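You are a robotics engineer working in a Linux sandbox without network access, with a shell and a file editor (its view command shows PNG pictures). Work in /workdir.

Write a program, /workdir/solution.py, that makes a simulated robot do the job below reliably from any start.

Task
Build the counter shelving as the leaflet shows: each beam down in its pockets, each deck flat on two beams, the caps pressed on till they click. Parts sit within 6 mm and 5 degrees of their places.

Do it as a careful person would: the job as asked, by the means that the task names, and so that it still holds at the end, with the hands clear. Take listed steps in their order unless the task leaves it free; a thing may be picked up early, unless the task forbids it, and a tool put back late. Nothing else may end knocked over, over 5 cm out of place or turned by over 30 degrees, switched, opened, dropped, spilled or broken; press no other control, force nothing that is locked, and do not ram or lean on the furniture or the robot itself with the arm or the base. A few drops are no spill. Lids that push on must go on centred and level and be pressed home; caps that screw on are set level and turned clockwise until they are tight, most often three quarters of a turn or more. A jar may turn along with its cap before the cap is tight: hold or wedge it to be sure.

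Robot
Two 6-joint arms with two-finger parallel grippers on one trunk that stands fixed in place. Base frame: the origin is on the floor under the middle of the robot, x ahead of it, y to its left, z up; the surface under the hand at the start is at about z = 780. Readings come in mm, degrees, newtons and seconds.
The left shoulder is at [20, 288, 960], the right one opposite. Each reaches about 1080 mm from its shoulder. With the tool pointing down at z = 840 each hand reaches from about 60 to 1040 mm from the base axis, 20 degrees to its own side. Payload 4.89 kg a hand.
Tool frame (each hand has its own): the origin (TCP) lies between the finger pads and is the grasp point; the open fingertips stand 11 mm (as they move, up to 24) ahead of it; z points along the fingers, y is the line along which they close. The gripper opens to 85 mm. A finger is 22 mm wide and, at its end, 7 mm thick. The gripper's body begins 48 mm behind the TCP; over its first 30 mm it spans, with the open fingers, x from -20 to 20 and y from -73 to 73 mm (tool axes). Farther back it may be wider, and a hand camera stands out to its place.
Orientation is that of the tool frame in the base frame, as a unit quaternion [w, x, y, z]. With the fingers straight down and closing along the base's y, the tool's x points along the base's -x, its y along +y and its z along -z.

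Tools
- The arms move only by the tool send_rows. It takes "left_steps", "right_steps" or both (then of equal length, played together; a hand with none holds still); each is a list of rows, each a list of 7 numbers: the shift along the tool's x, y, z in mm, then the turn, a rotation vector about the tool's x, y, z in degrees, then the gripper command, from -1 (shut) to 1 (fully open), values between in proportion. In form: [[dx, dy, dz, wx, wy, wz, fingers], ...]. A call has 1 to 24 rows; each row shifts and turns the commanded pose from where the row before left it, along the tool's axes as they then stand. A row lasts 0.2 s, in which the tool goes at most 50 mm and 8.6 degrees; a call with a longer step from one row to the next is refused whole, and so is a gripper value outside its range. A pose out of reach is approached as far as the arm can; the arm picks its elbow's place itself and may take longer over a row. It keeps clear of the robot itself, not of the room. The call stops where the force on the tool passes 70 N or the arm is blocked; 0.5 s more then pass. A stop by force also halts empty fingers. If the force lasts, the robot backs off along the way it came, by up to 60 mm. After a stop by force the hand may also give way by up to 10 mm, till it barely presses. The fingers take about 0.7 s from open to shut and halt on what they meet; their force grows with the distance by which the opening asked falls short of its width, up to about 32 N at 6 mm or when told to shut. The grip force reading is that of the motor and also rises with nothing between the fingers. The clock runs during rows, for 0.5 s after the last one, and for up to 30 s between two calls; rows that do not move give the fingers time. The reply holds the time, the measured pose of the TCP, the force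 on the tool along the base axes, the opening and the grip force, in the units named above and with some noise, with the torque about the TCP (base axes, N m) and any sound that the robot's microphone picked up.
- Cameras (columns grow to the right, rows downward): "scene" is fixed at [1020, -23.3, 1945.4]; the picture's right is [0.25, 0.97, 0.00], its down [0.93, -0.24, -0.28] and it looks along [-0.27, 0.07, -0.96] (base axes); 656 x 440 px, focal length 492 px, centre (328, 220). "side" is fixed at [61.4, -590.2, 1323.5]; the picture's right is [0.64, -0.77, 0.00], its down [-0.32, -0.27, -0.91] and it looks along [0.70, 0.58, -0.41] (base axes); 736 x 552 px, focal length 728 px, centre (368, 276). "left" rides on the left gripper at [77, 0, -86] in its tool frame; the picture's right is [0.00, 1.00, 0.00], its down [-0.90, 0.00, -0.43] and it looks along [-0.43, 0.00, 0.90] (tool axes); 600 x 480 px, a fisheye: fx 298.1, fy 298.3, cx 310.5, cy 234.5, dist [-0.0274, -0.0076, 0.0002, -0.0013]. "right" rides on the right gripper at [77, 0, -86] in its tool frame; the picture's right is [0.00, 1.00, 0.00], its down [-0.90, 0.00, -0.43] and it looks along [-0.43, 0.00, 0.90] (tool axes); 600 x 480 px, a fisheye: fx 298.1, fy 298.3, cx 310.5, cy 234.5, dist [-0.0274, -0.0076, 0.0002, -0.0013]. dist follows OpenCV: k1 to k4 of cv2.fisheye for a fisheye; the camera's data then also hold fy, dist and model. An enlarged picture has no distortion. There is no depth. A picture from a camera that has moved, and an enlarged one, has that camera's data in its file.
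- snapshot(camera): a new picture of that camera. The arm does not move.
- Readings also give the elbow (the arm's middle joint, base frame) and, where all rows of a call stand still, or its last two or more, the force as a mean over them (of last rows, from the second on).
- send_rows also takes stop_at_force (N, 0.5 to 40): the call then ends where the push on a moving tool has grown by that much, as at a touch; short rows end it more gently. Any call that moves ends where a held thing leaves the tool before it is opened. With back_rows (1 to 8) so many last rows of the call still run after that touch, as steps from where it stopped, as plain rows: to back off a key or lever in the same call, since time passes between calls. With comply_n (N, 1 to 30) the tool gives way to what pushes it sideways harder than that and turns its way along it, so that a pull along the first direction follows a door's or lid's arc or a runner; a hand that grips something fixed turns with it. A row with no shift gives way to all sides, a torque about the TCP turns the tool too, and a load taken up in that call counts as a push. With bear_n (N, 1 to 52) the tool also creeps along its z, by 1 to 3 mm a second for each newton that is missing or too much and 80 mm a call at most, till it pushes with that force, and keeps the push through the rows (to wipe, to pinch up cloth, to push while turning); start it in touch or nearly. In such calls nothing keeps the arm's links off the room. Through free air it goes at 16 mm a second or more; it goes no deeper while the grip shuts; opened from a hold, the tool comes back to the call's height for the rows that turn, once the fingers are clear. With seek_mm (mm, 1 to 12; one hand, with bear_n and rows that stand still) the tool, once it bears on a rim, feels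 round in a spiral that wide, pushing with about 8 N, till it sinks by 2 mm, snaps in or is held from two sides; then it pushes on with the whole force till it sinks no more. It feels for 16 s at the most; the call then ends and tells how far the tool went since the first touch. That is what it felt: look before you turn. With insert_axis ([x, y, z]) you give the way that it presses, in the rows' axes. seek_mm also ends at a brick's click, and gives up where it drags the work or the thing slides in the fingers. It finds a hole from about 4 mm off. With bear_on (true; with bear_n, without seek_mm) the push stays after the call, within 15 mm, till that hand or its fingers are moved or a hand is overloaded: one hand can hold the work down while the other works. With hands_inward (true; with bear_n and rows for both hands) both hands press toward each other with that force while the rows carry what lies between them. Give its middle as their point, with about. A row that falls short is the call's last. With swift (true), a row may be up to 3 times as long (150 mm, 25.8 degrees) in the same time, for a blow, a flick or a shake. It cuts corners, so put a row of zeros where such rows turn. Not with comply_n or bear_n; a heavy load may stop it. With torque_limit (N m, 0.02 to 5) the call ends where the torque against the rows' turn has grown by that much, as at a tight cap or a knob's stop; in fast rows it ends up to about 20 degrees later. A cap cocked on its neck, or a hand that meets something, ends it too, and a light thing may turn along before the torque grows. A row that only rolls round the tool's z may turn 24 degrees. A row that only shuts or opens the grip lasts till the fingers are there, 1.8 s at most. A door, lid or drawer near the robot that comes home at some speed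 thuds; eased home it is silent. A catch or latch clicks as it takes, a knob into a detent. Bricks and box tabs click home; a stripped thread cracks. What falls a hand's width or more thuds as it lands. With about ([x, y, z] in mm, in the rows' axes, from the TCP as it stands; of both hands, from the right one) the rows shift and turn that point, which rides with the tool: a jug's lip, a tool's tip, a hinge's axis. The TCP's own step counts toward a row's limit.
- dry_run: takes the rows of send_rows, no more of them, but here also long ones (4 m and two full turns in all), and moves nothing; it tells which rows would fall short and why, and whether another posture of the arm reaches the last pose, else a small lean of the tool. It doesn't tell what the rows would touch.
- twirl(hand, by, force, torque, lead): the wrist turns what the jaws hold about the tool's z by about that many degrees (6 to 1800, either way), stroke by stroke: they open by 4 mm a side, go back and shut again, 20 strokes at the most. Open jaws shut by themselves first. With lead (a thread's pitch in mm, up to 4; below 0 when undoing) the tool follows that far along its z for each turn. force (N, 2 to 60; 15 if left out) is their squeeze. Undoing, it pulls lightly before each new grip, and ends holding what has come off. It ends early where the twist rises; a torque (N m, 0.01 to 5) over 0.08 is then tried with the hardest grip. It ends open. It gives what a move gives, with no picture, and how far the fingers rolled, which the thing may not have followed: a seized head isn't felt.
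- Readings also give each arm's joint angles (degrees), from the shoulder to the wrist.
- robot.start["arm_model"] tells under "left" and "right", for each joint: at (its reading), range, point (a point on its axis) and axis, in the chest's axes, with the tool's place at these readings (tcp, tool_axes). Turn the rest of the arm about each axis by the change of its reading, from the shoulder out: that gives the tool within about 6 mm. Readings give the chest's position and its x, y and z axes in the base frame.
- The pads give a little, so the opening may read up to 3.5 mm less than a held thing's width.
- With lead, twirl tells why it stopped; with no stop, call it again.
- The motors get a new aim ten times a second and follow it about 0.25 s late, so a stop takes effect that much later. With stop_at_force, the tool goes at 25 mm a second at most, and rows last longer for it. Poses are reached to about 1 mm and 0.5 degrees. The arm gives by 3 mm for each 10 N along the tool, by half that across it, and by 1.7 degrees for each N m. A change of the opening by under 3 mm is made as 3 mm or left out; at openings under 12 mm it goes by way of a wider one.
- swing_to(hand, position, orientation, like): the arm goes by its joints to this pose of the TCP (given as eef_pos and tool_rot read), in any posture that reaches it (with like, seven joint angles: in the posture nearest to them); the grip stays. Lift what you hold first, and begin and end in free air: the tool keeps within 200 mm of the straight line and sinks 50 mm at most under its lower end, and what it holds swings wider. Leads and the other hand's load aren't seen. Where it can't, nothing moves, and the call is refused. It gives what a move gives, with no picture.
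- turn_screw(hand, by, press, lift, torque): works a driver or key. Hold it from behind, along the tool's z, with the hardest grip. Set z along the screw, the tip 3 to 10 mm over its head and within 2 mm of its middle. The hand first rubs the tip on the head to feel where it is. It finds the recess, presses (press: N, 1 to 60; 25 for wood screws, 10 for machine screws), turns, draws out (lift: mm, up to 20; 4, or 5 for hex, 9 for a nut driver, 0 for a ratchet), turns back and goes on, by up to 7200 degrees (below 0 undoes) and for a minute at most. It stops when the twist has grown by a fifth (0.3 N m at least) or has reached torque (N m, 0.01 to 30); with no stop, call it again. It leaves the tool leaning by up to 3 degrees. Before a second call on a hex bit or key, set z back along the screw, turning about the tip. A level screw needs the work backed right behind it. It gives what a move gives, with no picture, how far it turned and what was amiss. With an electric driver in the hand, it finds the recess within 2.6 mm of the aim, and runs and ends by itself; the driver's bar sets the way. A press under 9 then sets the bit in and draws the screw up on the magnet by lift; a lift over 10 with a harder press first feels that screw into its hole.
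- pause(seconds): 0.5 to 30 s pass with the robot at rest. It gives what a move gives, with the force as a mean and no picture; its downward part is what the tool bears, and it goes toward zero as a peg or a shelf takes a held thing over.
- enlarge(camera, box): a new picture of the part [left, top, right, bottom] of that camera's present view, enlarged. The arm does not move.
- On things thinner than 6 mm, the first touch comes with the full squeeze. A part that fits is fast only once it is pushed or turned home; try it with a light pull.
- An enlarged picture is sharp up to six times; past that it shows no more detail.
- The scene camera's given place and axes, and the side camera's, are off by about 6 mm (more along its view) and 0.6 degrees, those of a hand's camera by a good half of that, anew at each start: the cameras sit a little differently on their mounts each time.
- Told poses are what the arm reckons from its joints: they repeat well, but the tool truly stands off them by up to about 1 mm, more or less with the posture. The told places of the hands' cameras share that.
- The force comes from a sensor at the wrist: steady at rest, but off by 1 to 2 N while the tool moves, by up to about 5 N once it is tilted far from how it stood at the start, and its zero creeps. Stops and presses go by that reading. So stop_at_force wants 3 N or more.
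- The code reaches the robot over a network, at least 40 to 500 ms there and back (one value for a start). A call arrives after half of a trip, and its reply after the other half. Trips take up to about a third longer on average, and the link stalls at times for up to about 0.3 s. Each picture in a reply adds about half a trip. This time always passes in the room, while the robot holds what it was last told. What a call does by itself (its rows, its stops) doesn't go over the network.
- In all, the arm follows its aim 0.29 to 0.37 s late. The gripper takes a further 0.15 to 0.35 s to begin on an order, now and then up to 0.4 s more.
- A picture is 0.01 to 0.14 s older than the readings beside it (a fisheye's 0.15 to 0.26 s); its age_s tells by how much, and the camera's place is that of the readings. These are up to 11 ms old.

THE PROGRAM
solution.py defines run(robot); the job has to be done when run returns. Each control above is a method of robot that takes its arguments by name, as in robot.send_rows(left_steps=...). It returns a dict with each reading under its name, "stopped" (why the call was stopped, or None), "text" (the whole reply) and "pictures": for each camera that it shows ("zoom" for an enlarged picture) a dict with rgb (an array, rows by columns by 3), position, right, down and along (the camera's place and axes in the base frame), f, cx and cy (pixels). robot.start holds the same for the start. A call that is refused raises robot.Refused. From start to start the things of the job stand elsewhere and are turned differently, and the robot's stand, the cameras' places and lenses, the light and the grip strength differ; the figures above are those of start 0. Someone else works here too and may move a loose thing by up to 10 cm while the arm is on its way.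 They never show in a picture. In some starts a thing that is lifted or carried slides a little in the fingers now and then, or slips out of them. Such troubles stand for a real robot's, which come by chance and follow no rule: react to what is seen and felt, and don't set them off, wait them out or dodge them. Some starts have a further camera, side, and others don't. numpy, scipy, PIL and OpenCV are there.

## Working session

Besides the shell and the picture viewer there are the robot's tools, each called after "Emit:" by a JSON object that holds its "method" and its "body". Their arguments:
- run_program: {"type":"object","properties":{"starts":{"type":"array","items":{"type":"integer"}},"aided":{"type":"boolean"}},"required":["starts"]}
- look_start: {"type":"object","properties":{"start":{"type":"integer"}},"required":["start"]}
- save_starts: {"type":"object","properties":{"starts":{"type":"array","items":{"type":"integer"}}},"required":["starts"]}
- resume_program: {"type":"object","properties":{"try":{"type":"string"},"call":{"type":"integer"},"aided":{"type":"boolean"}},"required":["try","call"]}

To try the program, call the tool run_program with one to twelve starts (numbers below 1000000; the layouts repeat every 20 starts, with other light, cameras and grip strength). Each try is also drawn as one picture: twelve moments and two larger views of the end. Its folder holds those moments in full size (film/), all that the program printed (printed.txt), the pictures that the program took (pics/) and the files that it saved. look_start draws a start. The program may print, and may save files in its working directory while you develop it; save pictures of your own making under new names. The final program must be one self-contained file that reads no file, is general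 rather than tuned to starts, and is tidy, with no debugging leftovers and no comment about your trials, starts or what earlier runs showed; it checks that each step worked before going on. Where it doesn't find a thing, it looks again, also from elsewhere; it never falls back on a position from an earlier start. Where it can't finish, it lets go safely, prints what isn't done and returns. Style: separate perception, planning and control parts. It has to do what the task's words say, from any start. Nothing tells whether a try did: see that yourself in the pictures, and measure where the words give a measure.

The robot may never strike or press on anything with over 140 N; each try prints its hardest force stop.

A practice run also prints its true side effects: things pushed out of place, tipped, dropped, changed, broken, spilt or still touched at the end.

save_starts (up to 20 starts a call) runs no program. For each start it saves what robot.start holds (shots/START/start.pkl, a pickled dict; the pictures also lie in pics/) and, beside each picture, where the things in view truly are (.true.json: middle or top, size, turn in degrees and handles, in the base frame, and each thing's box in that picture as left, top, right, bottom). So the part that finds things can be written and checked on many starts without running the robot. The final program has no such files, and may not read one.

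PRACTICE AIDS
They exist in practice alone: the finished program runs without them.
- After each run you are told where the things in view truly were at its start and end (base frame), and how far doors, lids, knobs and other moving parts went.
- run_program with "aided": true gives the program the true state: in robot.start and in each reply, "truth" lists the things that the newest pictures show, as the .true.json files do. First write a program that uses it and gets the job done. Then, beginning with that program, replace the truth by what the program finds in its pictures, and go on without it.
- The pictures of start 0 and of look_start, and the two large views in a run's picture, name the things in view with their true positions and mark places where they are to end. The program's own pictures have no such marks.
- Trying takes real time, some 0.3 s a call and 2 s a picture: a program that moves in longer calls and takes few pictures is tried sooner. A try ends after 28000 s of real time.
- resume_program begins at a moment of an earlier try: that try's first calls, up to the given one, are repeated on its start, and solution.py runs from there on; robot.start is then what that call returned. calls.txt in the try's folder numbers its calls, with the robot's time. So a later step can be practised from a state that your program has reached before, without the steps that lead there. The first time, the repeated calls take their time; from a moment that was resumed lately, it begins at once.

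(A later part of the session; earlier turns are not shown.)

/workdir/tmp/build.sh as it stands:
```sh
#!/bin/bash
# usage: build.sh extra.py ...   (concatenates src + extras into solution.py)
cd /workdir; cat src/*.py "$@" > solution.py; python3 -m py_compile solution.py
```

```bash
cd /workdir; cut -c1-200 runs/055_start211/log.txt | grep -v "  post\|shelving"
```

```text
c519 p2 t1095 inspect beam [767.2 -277.8 797.8] [0.70 0.69 0.68] [[1.77 1.08] [1.78 1.07] [1.77 1.09]]
c519 p2 t1095 CHECKPOINT built 11 real 33 cpu 18 MB 188
c519 p2 t1095 MOVE Drag beam [767.4 -278.2 796.1 -91.8 -91.8 51.7] right 170.2 [737.1 -438.7 796.1 -98.0 -82.5 46.5] True [762.9 -337.1 825.8]
c526 p3 t1120 touch True [0.62 0.37 0.00] [0.00 -0.60 0.40]
c527 p3 t1122   drag 0 [0.52 0.37 -0.50] [-1.50 -1.30 8.80]
c528 p3 t1124   drag 1 [-3.38 -13.8 -3.60] [-1.30 0.50 0.80]
c529 p3 t1126   drag 2 [-7.28 -28.4 -6.40] [0.00 0.40 -0.40]
c530 p3 t1128   drag 3 [-11.4 -43.1 -9.10] [0.50 0.60 0.20]
c536 p5 t1137 inspect beam [761.9 -307.4 796.1] [0.14 0.47 0.69 0.69] [[3.14 179.2] [14.8 177.1] [29.5 2.96] [29.5 2.99]]
c536 p5 t1137 CHECKPOINT built 11 real 86 cpu 26 MB 188
c536 p5 t1137 MOVE Pick beam [767.0 -278.3 797.3 -90.0 -90.2 52.9] right 120.3 [9.90 -20.1 -13.5 31.1 -77.9 -146.5]
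c539 p6 t1156 glance 0.66 68.1 [-0.01 -0.14 -0.06] 0.49
c541 p6 t1161 approach None [0.24 0.25 -0.22 -0.14 -0.07 -0.28] [-0.60 -0.60 -0.40]
c542 p6 t1162 shut 11.5 22 [6.60 -2.60 13.4] 35.9
c545 p6 t1169 TROUBLE the fingers didn't shut on a beam
c545 p6 t1169 CHECKPOINT built 11 real 131 cpu 40 MB 188
c545 p6 t1169 stirred [767.0 -278.3]
c555 p11 t1199 inspect beam [767.0 -278.5 797.3] [0.33 0.38 -0.03] [[2.43 170.8] [4.84 4.68] [17.5 125.0]]
c555 p11 t1199   wider 0.58 [764.6 -277.9 799.4]
c555 p11 t1199 MOVE Pick beam [764.6 -277.9 799.4 -0.74 -0.48 90.0] right 12.4 [-9.98 0.00 25.9 0.00 156.0 0.00]
c558 p12 t1205 glance 0.64 53.4 [0.28 0.22 0.20] 0.32
c560 p12 t1209 approach None [0.77 0.39 0.04 0.36 -0.27 -0.35] [1.10 0.00 -0.10]
c561 p12 t1211 shut 7.90 8 [0.70 0.30 -0.10] 36.0
c562 p12 t1214 lifted 7.90 [1.10 0.60 -0.80]
c563 p13 t1214 load 1 False 0.52 39.7 [0.00 0.12 -0.07 -0.01 0.00 -0.19]
c563 p13 t1214 INSERT front beam of level 3 0.00
c565 p13 t1223 watched True [-265.5 -49.0 132.3]
c567 p15 t1223 load 2 True 0.75 139.9 [-0.50 -0.11 -0.06 0.13 0.48 0.11]
c567 p15 t1223 align [-0.94 1.78 -1.42] 0.23 False
c572 p18 t1228 load 3 True 0.70 145.8 [1.14 0.34 -0.88 -0.15 -0.03 0.09]
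c572 p18 t1228 align [0.30 -1.25 0.77] 0.38 False
c577 p21 t1232 load 3 True 0.70 144.0 [-0.11 -0.37 0.12 -0.09 0.22 -0.15]
c577 p21 t1232 align [-0.10 -0.07 0.41] 0.54 False
c585 p24 t1242 load 3 True 0.62 126.8 [-0.22 -0.12 1.08 -0.10 -0.21 -0.21]
c585 p24 t1242 align [-0.68 0.17 -0.86] 0.46 False
c587 p24 t1247 descend 6 True [0.51 0.92 -2.76] [0.80 0.60 1.30] [-0.26 0.15 0.01]
c589 p26 t1247 load 2 True 0.75 122.8 [-0.01 0.10 -1.40 -0.32 0.57 -0.06]
c589 p26 t1247   then -3.76
c596 p26 t1258 TROUBLE the front beam of level 3 is upside down
c596 p26 t1258 STAGE [695.0 -426.7 791.5 148.0 0.00 0.00]
c599 p27 t1275 load 1 False 0.69 53.9 [-0.17 0.56 0.37 0.02 -0.00 -0.30]
c601 p27 t1280 put down 1.04
c603 p27 t1284 CHECKPOINT built 11 real 282 cpu 70 MB 188
c607 p29 t1291 inspect beam [694.8 -426.7 792.5] [0.40 0.38 0.73] [[3.90 163.7] [3.91 163.6] [10.0 61.2]]
c607 p29 t1291 CHECKPOINT built 11 real 293 cpu 76 MB 188
c607 p29 t1291 MOVE Drag beam [694.4 -423.3 783.1 86.8 0.39 0.28] right 90.2 [694.6 -498.3 783.1 86.8 0.39 0.28] True [690.9 -411.7 811.7]
c611 p30 t1305 glance 0.83 53.3 [-0.10 -0.49 -0.25] 0.40
c614 p30 t1310 touch True [0.06 0.74 -0.14] [-0.60 0.00 0.30]
c615 p30 t1312   drag 0 [0.06 0.84 -0.34] [-2.90 -0.70 8.90]
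c616 p30 t1314   drag 1 [1.06 -12.9 -0.14] [0.50 3.50 7.50]
c617 p30 t1316   drag 2 [1.36 -28.5 -0.34] [0.10 4.10 8.20]
c618 p30 t1318   drag 3 [0.46 -43.5 -0.24] [0.20 3.30 7.50]
c619 p30 t1320   drag 4 [0.66 -58.7 -0.34] [0.90 2.00 7.80]
c626 p32 t1330 inspect beam [694.6 -498.3 783.1] [0.61 0.80 0.78 -0.03] [[1.73 175.4] [0.58 7.74] [0.58 7.74] [75.1 3.12]]
c626 p32 t1330 CHECKPOINT built 11 real 329 cpu 80 MB 188
c626 p32 t1330 MOVE Pick beam [694.2 -497.9 783.2 89.2 -5.48 -5.29] right -14.5 [5.06 23.6 0.00 -12.7 -121.0 121.0]
c629 p33 t1336 glance 0.86 78.6 [0.39 -0.45 0.06] 0.18
c631 p33 t1341 approach None [-0.26 0.73 -0.03 0.23 0.24 0.03] [-0.50 -0.70 -0.30]
c632 p33 t1342 shut 22.0 22 [-0.30 -0.70 0.90] 35.8
c633 p33 t1345    reply [stopped in row 13 (right hand): the held thing left the tool; the commanded pose is now the measured one] []
c636 p33 t1353 LOST [699.4 -498.5 867.0]
c642 p36 t1365 found beam [[[695.0 -498.6 785.3] 0.78]]
c642 p36 t1365 TROUBLE a part has slipped out of the right hand
c642 p36 t1365 CHECKPOINT built 11 real 362 cpu 83 MB 255
c642 p36 t1365 stirred [694.2 -497.9]
c652 p41 t1385 inspect beam [694.3 -498.4 783.1] [0.82 0.65 0.79] [[0.85 9.53] [1.81 19.4] [0.84 9.62]]
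c652 p41 t1385 CHECKPOINT built 11 real 386 cpu 88 MB 255
c652 p41 t1385 MOVE Pick beam [694.4 -497.9 783.7 -10.6 -122.6 121.4] right -12.7 [17.1 -23.6 0.00 -89.6 -9.42 9.42]
c655 p42 t1390 glance 0.88 78.6 [0.19 -0.57 -0.09] 0.09
c657 p42 t1395 approach None [0.41 0.18 0.21 -0.02 0.10 -0.03] [-0.10 0.10 0.60]
c658 p42 t1396 shut 22.0 22 [-0.30 0.20 0.20] 36.0
c659 p42 t1400 lifted 22.0 [0.10 0.20 -1.40]
c660 p43 t1400 load 1 False 0.79 51.4 [0.19 -0.08 0.38 -0.01 -0.03 0.00]
c660 p43 t1400 INSERT front beam of level 3 0.00
c663 p43 t1410 watched True [-161.5 100.6 252.8]
c665 p45 t1410 load 2 True 0.75 103.4 [0.64 -1.52 -1.14 0.18 -0.02 0.13]
c665 p45 t1410 align [-0.30 -0.94 1.98] 0.88 False
c670 p48 t1415 load 3 True 0.64 104.8 [-0.04 0.69 0.53 0.44 0.03 -0.17]
c670 p48 t1415 align [-0.65 0.58 1.08] 0.24 False
c675 p51 t1420 load 3 True 0.78 128.9 [0.30 0.17 -0.27 0.63 -0.05 0.12]
c675 p51 t1420 align [0.05 0.14 0.63] 0.77 False
c683 p54 t1429 load 3 True 0.78 135.0 [-0.52 0.33 -0.03 0.48 -0.07 0.09]
c683 p54 t1429 align [0.35 -1.56 -0.20] 0.70 True
c685 p54 t1434 descend 6 True [-0.52 0.23 -0.39] [0.30 1.50 1.70] [-0.14 0.00 -0.13]
c689 p56 t1438 SEATED front beam of level 3 0.85 154.2 [-0.26 -0.33 -0.40 0.08 0.02 -0.04]
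c689 p56 t1438 CHECKPOINT built 12 real 462 cpu 91 MB 255
```

```bash
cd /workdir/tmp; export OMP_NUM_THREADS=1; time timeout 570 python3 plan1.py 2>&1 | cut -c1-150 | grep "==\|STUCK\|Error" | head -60
```

```text
== 0 post: direct r c8 2s; direct r c78 4s; direct r c77 1s; PRESS r n14 az36 p38 11s; PUSH r n7 az9 p52 5s; STAGE post c78 2s; direct r c8 0s;
== 1 post: direct r c10 2s; STAGE post c73 9s; direct r c12 1s; PRESS r n14 az29 p52 11s; STAGE post c82 3s; direct l c14 1s; PUSH r n7 az-24 p38 5s; 
== 2 post: direct r c4 3s; direct r c13 2s; direct r c6 0s; PRESS r n14 az29 p52 6s; direct r c16 1s;
== 3 post: direct r c4 1s; direct r c12 0s; PRESS r n14 az-51 p52 19s; direct r c81 1s; PRESS r n12 az-19 p52 8s; direct r c79 1s;
== 4 post: direct r c8 1s; direct l c10 1s; direct r c83 1s; PRESS r n7 az50 p38 10s; PUSH r n3 az13 p38 5s; PUSH r n8 az65 p38 5s; PRESS r n9 az11 p3
== 5 post: direct r c7 2s; direct r c25 1s; direct r c71 1s; direct r c80 1s;
== 6 post: direct r c3 3s; direct r c13 2s; direct r c10 0s; direct r c93 1s;
== 7 post: direct r c11 1s; STAGE post c54 3s; direct r c12 1s; PRESS r n10 az-10 p52 13s; STAGE post c53 2s; direct r c20 1s; STUCK ['[1010   46  787
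== 8 post: direct r c31 11s; direct r c74 17s; direct r c79 3s; PRESS r n4 az18 p38 10s; PUSH r n3 az15 p38 4s; PRESS r n4 az69 p38 5s; PUSH r n5 az15
== 9 post: direct r c10 2s; direct l c13 1s; direct r c6 1s; PRESS r n14 az33 p38 10s; direct r c79 1s;
== 10 post: direct r c6 2s; direct r c8 1s; PRESS r n14 az6 p52 26s; direct r c8 0s; PRESS r n11 az44 p38 14s; STAGE post c73 6s; direct r c3 1s;
== 11 post: direct r c7 2s; direct r c16 2s; direct l c52 4s; PRESS r n13 az-3 p38 13s; STAGE post c77 2s; direct r c8 0s;
== 12 post: direct r c15 12s; direct r c46 10s; direct r c51 16s; STAGE post c82 2s; direct r c4 1s;
== 13 post: direct r c14 1s; direct l c16 1s; direct r c53 1s; PRESS r n14 az13 p38 7s; PUSH r n6 az30 p38 4s; PUSH r n5 az-27 p52 3s; direct r c11 0s
== 15 post: direct r c3 2s; direct r c10 1s; direct r c13 0s; PRESS r n13 az22 p52 6s; direct r c79 1s;
== 16 post: direct r c3 2s; direct l c27 1s; STAGE post c53 5s; direct r c20 0s; PRESS r n14 az14 p38 9s; direct r c12 0s;
== 17 post: direct r c46 2s; STAGE post c78 4s; direct r c8 0s; PRESS r n10 az87 p38 20s; STAGE post c53 2s; direct r c8 0s; PRESS r n10 az57 p38 10s;
== 18 post: direct r c14 15s; direct r c14 12s; direct r c40 8s; STAGE post c74 10s; direct r c7 0s;
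== 19 post: direct r c4 4s; direct r c8 2s; direct r c18 1s; STUCK ['[976  20 787] az-84 el0 roll0'] 9s
real	4m12.518s
user	8m18.900s
sys	0m0.651s
```

```bash
cd /workdir; tmp/build.sh tmp/dev.py; rm -rf tmp/src_056; cp -r src tmp/src_056; df -h /workdir | tail -1
```

```text
/dev/vda        252G  6.3G   75G   8% /
```

Emit:
{"method": "run_program", "body": {"starts": [236,231,239,227,225,232]}}

```text
start 236: the program ran to its end; ended at 3143 s after 1224 calls; force stops 0; side effects: none; picture: runs/056_start236/film.png
truly, at the start (base frame, mm): shelving post middle [792.0, -171.0, 807.0], turned 95.0 degrees; shelving post middle [755.0, -410.0, 802.0], turned -179.0 degrees; shelving post middle [1047.0, -171.0, 789.0], turned -126.0 degrees; shelving post middle [866.0, -590.0, 796.0], turned 44.0 degrees; shelving beam middle [830.0, -280.0, 799.0], turned -90.0 degrees; shelving beam middle [797.0, -280.0, 799.0], turned -90.0 degrees; shelving beam middle [764.0, -280.0, 799.0], turned -90.0 degrees; shelving beam middle [731.0, -280.0, 799.0], turned -90.0 degrees; shelving beam middle [698.0, -280.0, 799.0], turned -90.0 degrees; shelving beam middle [664.0, -280.0, 799.0], turned -90.0 degrees; shelving deck middle [688.0, 394.0, 806.0], turned 77.0 degrees; shelving deck middle [815.0, 375.0, 806.0], turned -90.0 degrees; shelving deck middle [994.0, 441.0, 803.0], turned -147.0 degrees; post cap middle [685.0, 232.0, 797.0], turned -90.0 degrees; post cap middle [729.0, 223.0, 797.0], turned -39.0 degrees; post cap middle [685.0, -132.0, 797.0], turned -90.0 degrees
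truly, at the end (base frame, mm): shelving post middle [668.0, 159.0, 921.0], turned -90.0 degrees; shelving post middle [748.0, 159.0, 921.0], turned -91.0 degrees; shelving post middle [667.0, -60.0, 921.0], turned 90.0 degrees; shelving post middle [746.0, -61.0, 921.0], turned 89.0 degrees; shelving beam middle [667.0, 49.0, 1019.0], turned 89.0 degrees; shelving beam middle [667.0, 51.0, 944.0], turned 89.0 degrees; shelving beam middle [748.0, 50.0, 944.0], turned -90.0 degrees; shelving beam middle [740.0, -426.0, 784.0], turned 0.0 degrees; shelving beam middle [667.0, 49.0, 869.0], turned 90.0 degrees; shelving beam middle [747.0, 50.0, 869.0], turned 90.0 degrees; shelving deck middle [707.0, 49.0, 967.0], turned 90.0 degrees; shelving deck middle [708.0, 48.0, 892.0], turned -90.0 degrees; shelving deck middle [994.0, 441.0, 803.0], turned -147.0 degrees; post cap middle [685.0, 232.0, 797.0], turned -90.0 degrees; post cap middle [729.0, 223.0, 797.0], turned -39.0 degrees; post cap middle [684.0, -132.0, 797.0], turned -90.0 degrees
Not done: rear beam of level 3, deck of level 3, rear left cap, rear right cap, front left cap, front right cap

start 231: the program ran to its end; ended at 1610 s after 756 calls; force stops 0; side effects: none; picture: runs/056_start231/film.png
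truly, at the start (base frame, mm): shelving post middle [735.0, -232.0, 821.0], turned 93.0 degrees; shelving post middle [998.0, -196.0, 787.0], turned 19.0 degrees; shelving post middle [951.0, -247.0, 905.0], turned 103.0 degrees; shelving post middle [925.0, -377.0, 795.0], turned -96.0 degrees; shelving beam middle [768.0, -277.0, 798.0], turned -90.0 degrees; shelving beam middle [747.0, -279.0, 799.0], turned -90.0 degrees; shelving beam middle [714.0, -279.0, 799.0], turned -90.0 degrees; shelving beam middle [681.0, -280.0, 799.0], turned -90.0 degrees; shelving beam middle [648.0, -280.0, 799.0], turned -90.0 degrees; shelving beam middle [571.0, -273.0, 786.0], turned -81.0 degrees; shelving deck middle [649.0, 375.0, 806.0], turned -90.0 degrees; shelving deck middle [759.0, 376.0, 806.0], turned -89.0 degrees; shelving deck middle [947.0, 408.0, 803.0], turned -151.0 degrees; post cap middle [621.0, 249.0, 797.0], turned -87.0 degrees; post cap middle [685.0, 249.0, 797.0], turned 15.0 degrees; post cap middle [636.0, -132.0, 797.0], turned -90.0 degrees
truly, at the end (base frame, mm): shelving post middle [695.0, -61.0, 921.0], turned -91.0 degrees; shelving post middle [615.0, -60.0, 921.0], turned 89.0 degrees; shelving post middle [697.0, 159.0, 921.0], turned 90.0 degrees; shelving post middle [617.0, 159.0, 921.0], turned 89.0 degrees; shelving beam middle [616.0, 49.0, 1019.0], turned 89.0 degrees; shelving beam middle [696.0, 50.0, 1019.0], turned 89.0 degrees; shelving beam middle [616.0, 50.0, 944.0], turned -91.0 degrees; shelving beam middle [616.0, 51.0, 869.0], turned 89.0 degrees; shelving beam middle [696.0, 49.0, 944.0], turned -91.0 degrees; shelving beam middle [696.0, 49.0, 869.0], turned 89.0 degrees; shelving deck middle [657.0,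 50.0, 1042.0], turned -91.0 degrees; shelving deck middle [657.0, 50.0, 967.0], turned -90.0 degrees; shelving deck middle [657.0, 49.0, 892.0], turned -91.0 degrees; post cap middle [615.0, -59.0, 1043.0], turned -91.0 degrees; post cap middle [697.0, 159.0, 1043.0], turned 89.0 degrees; post cap middle [695.0, -61.0, 1043.0], turned -90.0 degrees
The shelving is built.

start 239: the program ran to its end; ended at 947 s after 298 calls; force stops 37, the hardest at 114 N; side effects: none; picture: runs/056_start239/film.png
truly, at the start (base frame, mm): shelving post middle [856.0, -157.0, 811.0], turned -156.0 degrees; shelving post middle [765.0, -250.0, 816.0], turned 179.0 degrees; shelving post middle [859.0, -264.0, 913.0], turned 96.0 degrees; shelving beam middle [780.0, -280.0, 799.0], turned -90.0 degrees; shelving beam middle [747.0, -280.0, 799.0], turned -90.0 degrees; shelving beam middle [715.0, -280.0, 799.0], turned -90.0 degrees; shelving beam middle [682.0, -280.0, 799.0], turned -90.0 degrees; shelving beam middle [649.0, -280.0, 799.0], turned -90.0 degrees; shelving beam middle [615.0, -280.0, 799.0], turned -90.0 degrees; shelving deck middle [657.0, 407.0, 806.0], turned 92.0 degrees; shelving deck middle [759.0, 376.0, 806.0], turned -90.0 degrees; shelving deck middle [949.0, 380.0, 805.0], turned 98.0 degrees; post cap middle [578.0, 234.0, 790.0], turned 105.0 degrees; post cap middle [697.0, 232.0, 797.0], turned -90.0 degrees; post cap middle [634.0, -132.0, 797.0], turned -90.0 degrees; post cap middle [699.0, -132.0, 797.0], turned -90.0 degrees
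truly, at the end (base frame, mm): shelving post middle [694.0, -60.0, 921.0], turned 90.0 degrees; shelving post middle [615.0, 160.0, 921.0], turned 90.0 degrees; shelving post middle [982.0, -85.0, 787.0], turned -178.0 degrees; shelving post middle [695.0, 160.0, 921.0], turned 90.0 degrees; shelving beam middle [775.0, -280.0, 799.0], turned -90.0 degrees; shelving beam middle [742.0, -280.0, 799.0], turned -90.0 degrees; shelving beam middle [710.0, -280.0, 799.0], turned -90.0 degrees; shelving beam middle [677.0, -280.0, 799.0], turned -90.0 degrees; shelving beam middle [644.0, -279.0, 799.0], turned -90.0 degrees; shelving beam middle [610.0, -279.0, 799.0], turned -90.0 degrees; shelving deck middle [657.0, 408.0, 806.0], turned 91.0 degrees; shelving deck middle [758.0, 376.0, 806.0], turned -90.0 degrees; shelving deck middle [950.0, 379.0, 804.0], turned 98.0 degrees; post cap middle [578.0, 234.0, 790.0], turned 105.0 degrees; post cap middle [695.0, 233.0, 797.0], turned -90.0 degrees; post cap middle [630.0, -131.0, 797.0], turned -90.0 degrees
Not done: front right post, rear beam of level 1, front beam of level 1, deck of level 1, rear beam of level 2, front beam of level 2, deck of level 2, rear beam of level 3, front beam of level 3, deck of level 3, rear left cap, rear right cap, front left cap, front right cap

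start 227: the program ran to its end; ended at 1777 s after 844 calls; force stops 0; side effects: none; picture: runs/056_start227/film.png
truly, at the start (base frame, mm): shelving post middle [1096.0, -337.0, 787.0], turned -160.0 degrees; shelving post middle [1074.0, -169.0, 787.0], turned 128.0 degrees; shelving post middle [872.0, -181.0, 825.0], turned -146.0 degrees; shelving beam middle [776.0, -229.0, 801.0], turned -90.0 degrees; shelving beam middle [742.0, -230.0, 799.0], turned -90.0 degrees; shelving beam middle [710.0, -230.0, 801.0], turned -90.0 degrees; shelving beam middle [575.0, -193.0, 791.0], turned 90.0 degrees; shelving beam middle [648.0, -230.0, 799.0], turned -90.0 degrees; shelving beam middle [615.0, -230.0, 799.0], turned -90.0 degrees; shelving deck middle [648.0, 425.0, 806.0], turned -90.0 degrees; shelving deck middle [767.0, 425.0, 806.0], turned -90.0 degrees; shelving deck middle [888.0, 441.0, 806.0], turned 99.0 degrees; post cap middle [574.0, 276.0, 790.0], turned 125.0 degrees; post cap middle [688.0, 308.0, 797.0], turned -76.0 degrees; post cap middle [635.0, -82.0, 797.0], turned -90.0 degrees; post cap middle [699.0, -82.0, 797.0], turned -89.0 degrees
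truly, at the end (base frame, mm): shelving post middle [618.0, 210.0, 921.0], turned -90.0 degrees; shelving post middle [699.0, -9.0, 921.0], turned 90.0 degrees; shelving post middle [619.0, -9.0, 921.0], turned 91.0 degrees; shelving post middle [698.0, 210.0, 921.0], turned 90.0 degrees; shelving beam middle [699.0, 102.0, 1019.0], turned -89.0 degrees; shelving beam middle [618.0, 101.0, 1019.0], turned 90.0 degrees; shelving beam middle [699.0, 101.0, 944.0], turned -90.0 degrees; shelving beam middle [619.0, 100.0, 869.0], turned 90.0 degrees; shelving beam middle [699.0, 100.0, 869.0], turned 90.0 degrees; shelving beam middle [619.0, 99.0, 944.0], turned -90.0 degrees; shelving deck middle [659.0, 101.0, 1042.0], turned -90.0 degrees; shelving deck middle [660.0, 102.0, 967.0], turned -90.0 degrees; shelving deck middle [659.0, 99.0, 892.0], turned 90.0 degrees; post cap middle [619.0, -8.0, 1043.0], turned -90.0 degrees; post cap middle [698.0, 210.0, 1043.0], turned -90.0 degrees; post cap middle [700.0, -9.0, 1043.0], turned -90.0 degrees
The shelving is built.

start 225: the program ran to its end; ended at 1985 s after 883 calls; force stops 0; side effects: none; picture: runs/056_start225/film.png
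truly, at the start (base frame, mm): shelving post middle [855.0, -207.0, 913.0], turned -53.0 degrees; shelving post middle [972.0, -381.0, 787.0], turned 8.0 degrees; shelving post middle [865.0, -397.0, 798.0], turned -2.0 degrees; shelving post middle [978.0, -168.0, 789.0], turned 28.0 degrees; shelving beam middle [780.0, -280.0, 799.0], turned -90.0 degrees; shelving beam middle [747.0, -280.0, 799.0], turned -90.0 degrees; shelving beam middle [714.0, -280.0, 799.0], turned -90.0 degrees; shelving beam middle [681.0, -280.0, 799.0], turned -90.0 degrees; shelving beam middle [648.0, -280.0, 799.0], turned -90.0 degrees; shelving beam middle [615.0, -280.0, 799.0], turned -90.0 degrees; shelving deck middle [626.0, 381.0, 806.0], turned -78.0 degrees; shelving deck middle [765.0, 375.0, 806.0], turned -90.0 degrees; shelving deck middle [958.0, 402.0, 803.0], turned -7.0 degrees; post cap middle [606.0, 224.0, 797.0], turned -3.0 degrees; post cap middle [700.0, 232.0, 797.0], turned -90.0 degrees; post cap middle [635.0, -132.0, 797.0], turned -90.0 degrees
truly, at the end (base frame, mm): shelving post middle [701.0, 153.0, 921.0], turned -91.0 degrees; shelving post middle [621.0, 155.0, 921.0], turned 89.0 degrees; shelving post middle [697.0, -66.0, 921.0], turned 89.0 degrees; shelving post middle [617.0, -64.0, 921.0], turned 88.0 degrees; shelving beam middle [699.0, 44.0, 944.0], turned -91.0 degrees; shelving beam middle [619.0, 46.0, 944.0], turned -91.0 degrees; shelving beam middle [699.0, 45.0, 869.0], turned 89.0 degrees; shelving beam middle [699.0, 45.0, 1019.0], turned 89.0 degrees; shelving beam middle [619.0, 46.0, 869.0], turned 89.0 degrees; shelving beam middle [619.0, 47.0, 1019.0], turned -91.0 degrees; shelving deck middle [660.0, 45.0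, 1042.0], turned -91.0 degrees; shelving deck middle [660.0, 44.0, 892.0], turned -91.0 degrees; shelving deck middle [659.0, 45.0, 967.0], turned -91.0 degrees; post cap middle [617.0, -64.0, 1043.0], turned -91.0 degrees; post cap middle [702.0, 153.0, 1043.0], turned -90.0 degrees; post cap middle [622.0, 155.0, 1043.0], turned -92.0 degrees
The shelving is built.

start 232: the program ran to its end; ended at 1500 s after 754 calls; force stops 0; side effects: none; picture: runs/056_start232/film.png
truly, at the start (base frame, mm): shelving post middle [715.0, -258.0, 813.0], turned 78.0 degrees; shelving post middle [805.0, -376.0, 823.0], turned 46.0 degrees; shelving post middle [969.0, -363.0, 793.0], turned -146.0 degrees; shelving post middle [936.0, -130.0, 805.0], turned -46.0 degrees; shelving beam middle [780.0, -380.0, 799.0], turned -90.0 degrees; shelving beam middle [747.0, -380.0, 799.0], turned -90.0 degrees; shelving beam middle [714.0, -380.0, 799.0], turned -90.0 degrees; shelving beam middle [681.0, -380.0, 799.0], turned -90.0 degrees; shelving beam middle [648.0, -380.0, 799.0], turned -90.0 degrees; shelving beam middle [615.0, -380.0, 799.0], turned -90.0 degrees; shelving deck middle [659.0, 259.0, 806.0], turned 92.0 degrees; shelving deck middle [765.0, 275.0, 806.0], turned -90.0 degrees; shelving deck middle [922.0, 360.0, 803.0], turned 90.0 degrees; post cap middle [580.0, 129.0, 789.0], turned -70.0 degrees; post cap middle [638.0, 127.0, 797.0], turned 152.0 degrees; post cap middle [633.0, -234.0, 797.0], turned -93.0 degrees
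truly, at the end (base frame, mm): shelving post middle [619.0, 60.0, 921.0], turned -90.0 degrees; shelving post middle [700.0, 60.0, 921.0], turned -90.0 degrees; shelving post middle [699.0, -160.0, 921.0], turned 89.0 degrees; shelving post middle [620.0, -160.0, 921.0], turned -90.0 degrees; shelving beam middle [620.0, -50.0, 944.0], turned -90.0 degrees; shelving beam middle [699.0, -51.0, 1019.0], turned -90.0 degrees; shelving beam middle [700.0, -50.0, 869.0], turned 90.0 degrees; shelving beam middle [699.0, -49.0, 944.0], turned -90.0 degrees; shelving beam middle [620.0, -51.0, 869.0], turned -90.0 degrees; shelving beam middle [620.0, -51.0, 1019.0], turned -90.0 degrees; shelving deck middle [660.0, -50.0, 967.0], turned 90.0 degrees; shelving deck middle [660.0, -50.0, 892.0], turned -90.0 degrees; shelving deck middle [660.0, -51.0, 1042.0], turned 90.0 degrees; post cap middle [699.0, -160.0, 1043.0], turned 89.0 degrees; post cap middle [699.0, 60.0, 1043.0], turned -90.0 degrees; post cap middle [619.0, 59.0, 1043.0], turned -89.0 degrees
The shelving is built.
```

```bash
cd /workdir; grep -n "MOVE\|TROUBLE\|STAGE\|INSERT\|HOOK\|LOST" runs/056_start236/log.txt | cut -c1-200 | sed -n '22,70p'
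```

```text
204:c352 p106 t933 MOVE Drag post [1098.1 -273.5 788.0 24.2 -113.6 -113.4] right 0.00 [1026.4 -299.0 788.0 15.0 120.1 120.3] False [1077.8 -428.1 937.1]
210:c367 p110 t978 STAGE [830.0 -469.6 791.0 0.00 0.00 150.0]
214:c375 p111 t1008 MOVE Pick post [1023.4 -283.0 787.5 13.1 121.0 120.5] right 69.6 [0.00 20.5 -26.3 37.5 37.5 -84.2]
220:c385 p113 t1031 STAGE [785.0 -514.6 787.0 80.9 46.7 46.7]
226:c396 p116 t1058 MOVE Pick post [785.3 -514.3 792.5 78.5 46.9 45.8] right 26.6 [-0.00 16.6 -6.79 90.7 90.7 -52.4]
232:c404 p118 t1079 INSERT front right post 0.00
264:c431 p129 t1148 MOVE Pick beam [831.8 -469.6 790.5 0.23 0.52 150.2] right 4.20 [-12.0 -0.00 17.5 180.0 0.00 0.00]
270:c439 p131 t1168 INSERT rear beam of level 1 0.00
304:c464 p141 t1223 TROUBLE the right hand met something
305:c464 p141 t1223 INSERT rear beam of level 1 0.00
347:c497 p155 t1289 TROUBLE the right hand met something
348:c497 p155 t1289 STAGE [740.0 -424.6 791.0 0.00 0.00 0.00]
353:c509 p158 t1335 MOVE Pick beam [742.4 -425.2 792.8 0.07 0.33 -0.25] right 4.85 [-6.90 -0.00 19.3 -0.00 -168.0 -0.00]
359:c518 p160 t1359 INSERT rear beam of level 1 0.32
408:c561 p179 t1499 MOVE Pick beam [728.6 -279.9 800.1 2.21 1.27 89.9] right 14.8 [6.90 0.00 25.3 179.0 0.00 18.8]
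414:c569 p181 t1517 INSERT front beam of level 1 1.04
416:c570 p181 t1520 LOST [740.9 -232.1 1047.9]
418:c576 p184 t1534 TROUBLE a part has slipped out of the right hand
422:c586 p189 t1562 MOVE Pick beam [696.8 -280.6 800.2 -0.56 -0.70 90.1] right 14.5 [6.90 0.00 25.3 179.0 0.00 18.8]
428:c594 p191 t1581 INSERT front beam of level 1 1.02
472:c630 p206 t1660 MOVE Pick deck [814.7 375.2 794.3 0.10 0.08 89.8] left 4.95 [0.00 0.00 32.5 127.3 127.3 0.00]
478:c639 p208 t1683 INSERT deck of level 1 0.00
515:c664 p219 t1737 MOVE Pick beam [759.9 -279.1 799.5 7.77 7.85 89.7] right 47.4 [54.2 0.00 24.9 169.1 0.00 61.6]
521:c673 p221 t1761 INSERT rear beam of level 2 0.00
576:c714 p240 t1866 MOVE Pick beam [787.9 -280.0 800.5 -67.7 -67.9 70.0] right 16.9 [-17.1 -23.6 0.00 12.7 121.0 121.0]
582:c723 p242 t1890 INSERT front beam of level 2 0.00
634:c762 p259 t1972 MOVE Pick deck [688.2 394.4 794.8 0.37 0.55 76.9] left 4.95 [0.00 0.00 32.5 127.3 127.3 0.00]
640:c770 p261 t1992 INSERT deck of level 2 0.00
684:c799 p276 t2046 MOVE Pick beam [820.9 -280.4 799.5 -72.1 -72.1 67.4] right 5.88 [-75.1 -23.6 0.00 12.7 121.0 121.0]
690:c807 p278 t2065 INSERT front beam of level 3 7.00
734:c840 p292 t2144 MOVE Drag beam [741.1 -279.7 798.3 92.6 92.1 50.6] right 89.9 [740.3 -444.7 798.3 92.9 91.7 50.4] False [737.1 -164.8 822.0]
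739:c854 p295 t2186 MOVE Pick beam [741.1 -444.2 788.8 72.6 70.0 71.7] right 60.1 [0.00 21.8 0.00 90.0 0.00 0.00]
745:c863 p297 t2216 STAGE [740.0 -424.6 784.0 90.0 0.00 0.00]
750:c873 p300 t2246 MOVE Pick beam [739.9 -424.5 784.6 88.3 0.09 -0.31] right 60.1 [0.00 21.8 0.00 0.00 127.3 -127.3]
756:c882 p302 t2269 STAGE [740.0 -424.6 784.0 90.0 0.00 0.00]
761:c892 p305 t2296 MOVE Pick beam [739.4 -424.3 784.1 88.5 0.02 -0.28] right 60.1 [0.00 21.8 0.00 0.00 127.3 -127.3]
767:c900 p307 t2315 STAGE [740.0 -424.6 784.0 90.0 0.00 0.00]
772:c910 p310 t2341 MOVE Pick beam [739.4 -424.8 784.4 90.3 0.08 -0.21] right 60.1 [0.00 21.8 0.00 0.00 127.3 -127.3]
778:c918 p312 t2360 STAGE [740.0 -424.6 784.0 90.0 0.00 0.00]
783:c928 p315 t2387 MOVE Pick beam [740.0 -424.1 784.4 90.2 0.13 -0.17] right 60.1 [0.00 21.8 0.00 0.00 127.3 -127.3]
789:c936 p317 t2406 STAGE [740.0 -424.6 784.0 90.0 0.00 0.00]
794:c946 p320 t2433 MOVE Pick beam [739.9 -424.4 784.2 90.2 0.13 -0.15] right 60.1 [0.00 21.8 0.00 0.00 127.3 -127.3]
800:c954 p322 t2452 STAGE [740.0 -424.6 784.0 90.0 0.00 0.00]
805:c964 p325 t2479 MOVE Pick beam [738.9 -424.5 784.1 90.2 0.38 0.13] right 60.1 [0.00 21.8 0.00 0.00 127.3 -127.3]
811:c972 p327 t2498 STAGE [740.0 -424.6 784.0 90.0 0.00 0.00]
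816:c982 p330 t2524 MOVE Pick beam [739.9 -424.4 783.9 90.1 0.12 -0.08] right 60.1 [0.00 21.8 0.00 0.00 127.3 -127.3]
822:c990 p332 t2544 STAGE [740.0 -424.6 784.0 90.0 0.00 0.00]
827:c1000 p335 t2570 MOVE Pick beam [740.0 -424.9 784.3 90.2 0.15 -0.04] right 60.1 [0.00 21.8 0.00 0.00 127.3 -127.3]
833:c1008 p337 t2590 STAGE [740.0 -424.6 784.0 90.0 0.00 0.00]
```

```bash
cd /workdir; grep -v "  post\|shelving \|align\|load " runs/056_start239/log.txt | cut -c1-240 | sed -n '28,150p'
```

```text
c101 p40 t213 SEATED rear right post 0.73 74.6 [0.23 0.33 0.04 0.14 0.03 0.12]
c101 p40 t213 CHECKPOINT built 2 real 327 cpu 46 MB 650
c107 p42 t230 inspect post [765.0 -249.9 815.3] [0.83 0.82 0.80 0.37 0.62] [[1.16 0.47] [1.18 0.76] [1.18 0.78] [75.6 0.83] [76.2 0.89]]
c107 p42 t230 MOVE Pick post [764.2 -249.5 814.5 -90.2 0.76 -0.63] right 23.1 [-0.00 -21.6 2.21 -90.7 -90.7 -52.4]
c111 p43 t242 glance 0.73 129.5 [0.33 -0.58 1.01] 0.08
c113 p43 t246 approach None [0.48 -0.32 -0.29 0.02 -0.01 -0.13] [-0.70 -0.60 0.70]
c114 p43 t248 shut 20.0 20 [-0.90 -0.70 0.60] 43.1
c115 p43 t251 lifted 20.0 [-0.60 -0.10 -1.00]
c116 p44 t251 INSERT front left post 0.00
c120 p44 t268 watched True [-49.9 276.5 80.7]
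c129 p49 t278 descend 6 True [-0.14 -0.30 -0.33] [-0.70 -3.70 -0.40] [0.26 -0.09 0.53]
c133 p51 t281 SEATED front left post 0.81 202.7 [-0.05 0.10 0.18 -0.04 -0.06 0.05]
c133 p51 t281 CHECKPOINT built 3 real 409 cpu 51 MB 650
c139 p53 t304 inspect post [812.3 -847.5 793.6] [0.10 -0.01 -0.03 -0.12 -0.12] [[1.65 0.79] [2.99 17.2] [12.8 155.6] [72.5 17.9] [77.8 13.0]]
c139 p53 t304   wider -0.12 [889.8 -852.4 788.7]
c145 p56 t318 found post []
c145 p56 t318 found beam []
c145 p56 t318 CHECKPOINT built 3 real 450 cpu 63 MB 650
c145 p56 t318 one has gone
c179 p72 t377 found post []
c179 p72 t377 found beam []
c179 p72 t377 found post []
c179 p72 t377 found beam []
c179 p72 t377 peek [1019.7 64.2 796.0] 25
c188 p75 t424 found post [[[975.6 17.6 786.1] 0.51]]
c188 p75 t424 found beam []
c193 p77 t457 inspect post [975.6 17.6 786.1] [0.67 0.69 0.65 0.11 -0.12] [[1.25 0.31] [2.61 0.45] [2.67 0.47] [73.8 2.31] [87.2 5.40]]
c193 p77 t457 CHECKPOINT built 3 real 594 cpu 108 MB 650
c193 p77 t457 MOVE Drag post [975.0 20.0 785.1 5.51 -125.2 -123.2] right 0.00 [985.2 -189.0 785.1 0.00 -127.7 -125.8] True [997.4 -106.0 814.6]
c200 p78 t503 touch True [-0.15 -0.15 -2.67] [0.10 -0.40 0.90]
c201 p78 t504   drag 0 [-0.15 -0.15 -2.67] [-0.40 -0.50 6.70]
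c202 p78 t506   drag 1 [0.65 -13.6 -2.77] [0.20 3.20 6.80]
c203 p78 t508   drag 2 [0.45 -28.7 -2.47] [0.20 3.20 7.80]
c204 p78 t510   drag 3 [0.95 -44.8 -3.97] [-0.10 1.50 5.30]
c205 p78 t512   drag 4 [0.35 -59.4 -4.07] [-0.10 2.70 6.90]
c206 p78 t514   drag 5 [0.95 -73.9 -3.97] [0.40 4.80 8.30]
c207 p78 t516   drag 6 [0.95 -89.4 -4.17] [1.60 2.50 8.20]
c208 p78 t518   drag 7 [1.15 -104.4 -4.17] [2.00 2.00 8.60]
c209 p78 t519   drag 8 [0.95 -119.7 -4.17] [-0.20 1.40 8.80]
c210 p78 t521   drag 9 [0.45 -135.6 -8.87] [0.50 0.20 -0.40]
c211 p78 t523   drag 10 [0.25 -150.0 -11.3] [0.10 0.10 0.30]
c217 p80 t535 inspect post [981.6 -114.4 785.1] [0.23 0.23 0.38 0.15 0.08 -0.12] [[2.01 1.03] [7.41 6.00] [27.4 179.6] [84.5 178.5] [66.5 5.50] [80.7 12.4]]
c217 p80 t535   wider 0.33 [981.2 -84.7 785.6]
c223 p83 t554 found post [[[981.2 -84.7 785.6] 0.46]]
c223 p83 t554 found beam []
c223 p83 t554 CHECKPOINT built 3 real 816 cpu 218 MB 650
c224 p83 t576    reply [stops so far: 1, the hardest at 114 N stopped in row 18 (right hand): the force on the tool passed its limit at 114 N (the readings are from after the stop); the comman] [stops so far]
c225 p83 t577    reply [stops so far: 1, the hardest at 114 N] [stops so far]
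c225 p83 t577 TROUBLE the right arm was stopped: stopped in row 18 (right hand): the force on the tool passed its limit at 114 N (the readings are from after the stop); the commanded pose is now the measured one
c225 p83 t577 CHECKPOINT built 3 real 845 cpu 226 MB 650
c226 p83 t585    reply [stops so far: 2, the hardest at 114 N stopped in row 3 (right hand): the force on the tool passed its limit at 84 N (the readings are from after the stop); the commande] [stops so far]
c227 p83 t587    reply [stops so far: 2, the hardest at 114 N] [stops so far]
c227 p83 t587 TROUBLE the right arm was stopped: stopped in row 3 (right hand): the force on the tool passed its limit at 84 N (the readings are from after the stop); the commanded pose is now the measured one
c227 p83 t587 CHECKPOINT built 3 real 870 cpu 232 MB 650
c228 p83 t595    reply [stops so far: 3, the hardest at 114 N stopped in row 3 (right hand): the force on the tool passed its limit at 114 N (the readings are from after the stop); the command] [stops so far]
c229 p83 t596    reply [stops so far: 3, the hardest at 114 N] [stops so far]
c229 p83 t596 TROUBLE the right arm was stopped: stopped in row 3 (right hand): the force on the tool passed its limit at 114 N (the readings are from after the stop); the commanded pose is now the measured one
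c229 p83 t596 CHECKPOINT built 3 real 895 cpu 239 MB 650
c230 p83 t605    reply [stops so far: 4, the hardest at 114 N stopped in row 4 (right hand): the force on the tool passed its limit at 85 N (the readings are from after the stop); the commande] [stops so far]
c231 p83 t606    reply [stops so far: 4, the hardest at 114 N] [stops so far]
c231 p83 t606 TROUBLE the right arm was stopped: stopped in row 4 (right hand): the force on the tool passed its limit at 85 N (the readings are from after the stop); the commanded pose is now the measured one
c231 p83 t606 CHECKPOINT built 3 real 921 cpu 247 MB 650
c232 p83 t614    reply [stops so far: 5, the hardest at 114 N stopped in row 3 (right hand): the force on the tool passed its limit at 104 N (the readings are from after the stop); the command] [stops so far]
c233 p83 t616    reply [stops so far: 5, the hardest at 114 N] [stops so far]
c233 p83 t616 TROUBLE the right arm was stopped: stopped in row 3 (right hand): the force on the tool passed its limit at 104 N (the readings are from after the stop); the commanded pose is now the measured one
c233 p83 t616 CHECKPOINT built 3 real 947 cpu 254 MB 650
c234 p83 t624    reply [stops so far: 6, the hardest at 114 N stopped in row 3 (right hand): the force on the tool passed its limit at 112 N (the readings are from after the stop); the command] [stops so far]
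c235 p83 t625    reply [stops so far: 6, the hardest at 114 N] [stops so far]
c235 p83 t625 TROUBLE the right arm was stopped: stopped in row 3 (right hand): the force on the tool passed its limit at 112 N (the readings are from after the stop); the commanded pose is now the measured one
c235 p83 t625 CHECKPOINT built 3 real 971 cpu 260 MB 650
c236 p83 t633    reply [stops so far: 7, the hardest at 114 N stopped in row 4 (right hand): the force on the tool passed its limit at 109 N (the readings are from after the stop); the command] [stops so far]
c237 p83 t634    reply [stops so far: 7, the hardest at 114 N] [stops so far]
c237 p83 t634 TROUBLE the right arm was stopped: stopped in row 4 (right hand): the force on the tool passed its limit at 109 N (the readings are from after the stop); the commanded pose is now the measured one
c237 p83 t634 CHECKPOINT built 3 real 994 cpu 267 MB 650
c238 p83 t643    reply [stops so far: 8, the hardest at 114 N stopped in row 4 (right hand): the force on the tool passed its limit at 85 N (the readings are from after the stop); the commande] [stops so far]
c239 p83 t644    reply [stops so far: 8, the hardest at 114 N] [stops so far]
c239 p83 t644 TROUBLE the right arm was stopped: stopped in row 4 (right hand): the force on the tool passed its limit at 85 N (the readings are from after the stop); the commanded pose is now the measured one
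c239 p83 t644 CHECKPOINT built 3 real 1021 cpu 274 MB 650
c240 p83 t652    reply [stops so far: 9, the hardest at 114 N stopped in row 3 (right hand): the force on the tool passed its limit at 102 N (the readings are from after the stop); the command] [stops so far]
c241 p83 t653    reply [stops so far: 9, the hardest at 114 N] [stops so far]
c241 p83 t653 TROUBLE the right arm was stopped: stopped in row 3 (right hand): the force on the tool passed its limit at 102 N (the readings are from after the stop); the commanded pose is now the measured one
c241 p83 t653 CHECKPOINT built 3 real 1047 cpu 281 MB 650
c242 p83 t662    reply [stops so far: 10, the hardest at 114 N stopped in row 3 (right hand): the force on the tool passed its limit at 86 N (the readings are from after the stop); the commande] [stops so far]
c243 p83 t663    reply [stops so far: 10, the hardest at 114 N] [stops so far]
c243 p83 t663 TROUBLE the right arm was stopped: stopped in row 3 (right hand): the force on the tool passed its limit at 86 N (the readings are from after the stop); the commanded pose is now the measured one
c243 p83 t663 CHECKPOINT built 3 real 1071 cpu 289 MB 650
c244 p83 t672    reply [stops so far: 11, the hardest at 114 N stopped in row 3 (right hand): the force on the tool passed its limit at 111 N (the readings are from after the stop); the command] [stops so far]
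c245 p83 t674    reply [stops so far: 11, the hardest at 114 N] [stops so far]
c245 p83 t674 TROUBLE the right arm was stopped: stopped in row 3 (right hand): the force on the tool passed its limit at 111 N (the readings are from after the stop); the commanded pose is now the measured one
c245 p83 t674 CHECKPOINT built 3 real 1099 cpu 296 MB 650
c246 p83 t683    reply [stops so far: 12, the hardest at 114 N stopped in row 3 (right hand): the force on the tool passed its limit at 97 N (the readings are from after the stop); the commande] [stops so far]
c247 p83 t684    reply [stops so far: 12, the hardest at 114 N] [stops so far]
c247 p83 t684 TROUBLE the right arm was stopped: stopped in row 3 (right hand): the force on the tool passed its limit at 97 N (the readings are from after the stop); the commanded pose is now the measured one
c247 p83 t684 CHECKPOINT built 3 real 1128 cpu 304 MB 650
c248 p83 t693    reply [stops so far: 13, the hardest at 114 N stopped in row 3 (right hand): the force on the tool passed its limit at 101 N (the readings are from after the stop); the command] [stops so far]
c249 p83 t694    reply [stops so far: 13, the hardest at 114 N] [stops so far]
c249 p83 t694 TROUBLE the right arm was stopped: stopped in row 3 (right hand): the force on the tool passed its limit at 101 N (the readings are from after the stop); the commanded pose is now the measured one
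c249 p83 t694 CHECKPOINT built 3 real 1157 cpu 312 MB 650
c250 p83 t703    reply [stops so far: 14, the hardest at 114 N stopped in row 3 (right hand): the force on the tool passed its limit at 86 N (the readings are from after the stop); the commande] [stops so far]
c251 p83 t704    reply [stops so far: 14, the hardest at 114 N] [stops so far]
c251 p83 t704 TROUBLE the right arm was stopped: stopped in row 3 (right hand): the force on the tool passed its limit at 86 N (the readings are from after the stop); the commanded pose is now the measured one
c251 p83 t704 CHECKPOINT built 3 real 1183 cpu 319 MB 650
c252 p83 t714    reply [stops so far: 15, the hardest at 114 N stopped in row 3 (right hand): the force on the tool passed its limit at 109 N (the readings are from after the stop); the command] [stops so far]
c253 p83 t715    reply [stops so far: 15, the hardest at 114 N] [stops so far]
c253 p83 t715 TROUBLE the right arm was stopped: stopped in row 3 (right hand): the force on the tool passed its limit at 109 N (the readings are from after the stop); the commanded pose is now the measured one
c253 p83 t715 CHECKPOINT built 3 real 1222 cpu 328 MB 650
c254 p83 t724    reply [stops so far: 16, the hardest at 114 N stopped in row 3 (right hand): the force on the tool passed its limit at 86 N (the readings are from after the stop); the commande] [stops so far]
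c255 p83 t725    reply [stops so far: 16, the hardest at 114 N] [stops so far]
c255 p83 t725 TROUBLE the right arm was stopped: stopped in row 3 (right hand): the force on the tool passed its limit at 86 N (the readings are from after the stop); the commanded pose is now the measured one
c255 p83 t725 CHECKPOINT built 3 real 1248 cpu 336 MB 650
c256 p83 t734    reply [stops so far: 17, the hardest at 114 N stopped in row 3 (right hand): the force on the tool passed its limit at 95 N (the readings are from after the stop); the commande] [stops so far]
c257 p83 t735    reply [stops so far: 17, the hardest at 114 N] [stops so far]
c257 p83 t735 TROUBLE the right arm was stopped: stopped in row 3 (right hand): the force on the tool passed its limit at 95 N (the readings are from after the stop); the commanded pose is now the measured one
c257 p83 t735 CHECKPOINT built 3 real 1275 cpu 343 MB 650
c258 p83 t744    reply [stops so far: 18, the hardest at 114 N stopped in row 3 (right hand): the force on the tool passed its limit at 86 N (the readings are from after the stop); the commande] [stops so far]
c259 p83 t745    reply [stops so far: 18, the hardest at 114 N] [stops so far]
c259 p83 t745 TROUBLE the right arm was stopped: stopped in row 3 (right hand): the force on the tool passed its limit at 86 N (the readings are from after the stop); the commanded pose is now the measured one
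c259 p83 t745 CHECKPOINT built 3 real 1301 cpu 351 MB 650
c260 p83 t754    reply [stops so far: 19, the hardest at 114 N stopped in row 3 (right hand): the force on the tool passed its limit at 100 N (the readings are from after the stop); the command] [stops so far]
c261 p83 t755    reply [stops so far: 19, the hardest at 114 N] [stops so far]
c261 p83 t755 TROUBLE the right arm was stopped: stopped in row 3 (right hand): the force on the tool passed its limit at 100 N (the readings are from after the stop); the commanded pose is now the measured one
c261 p83 t755 CHECKPOINT built 3 real 1325 cpu 358 MB 650
c262 p83 t764    reply [stops so far: 20, the hardest at 114 N stopped in row 3 (right hand): the force on the tool passed its limit at 84 N (the readings are from after the stop); the commande] [stops so far]
```

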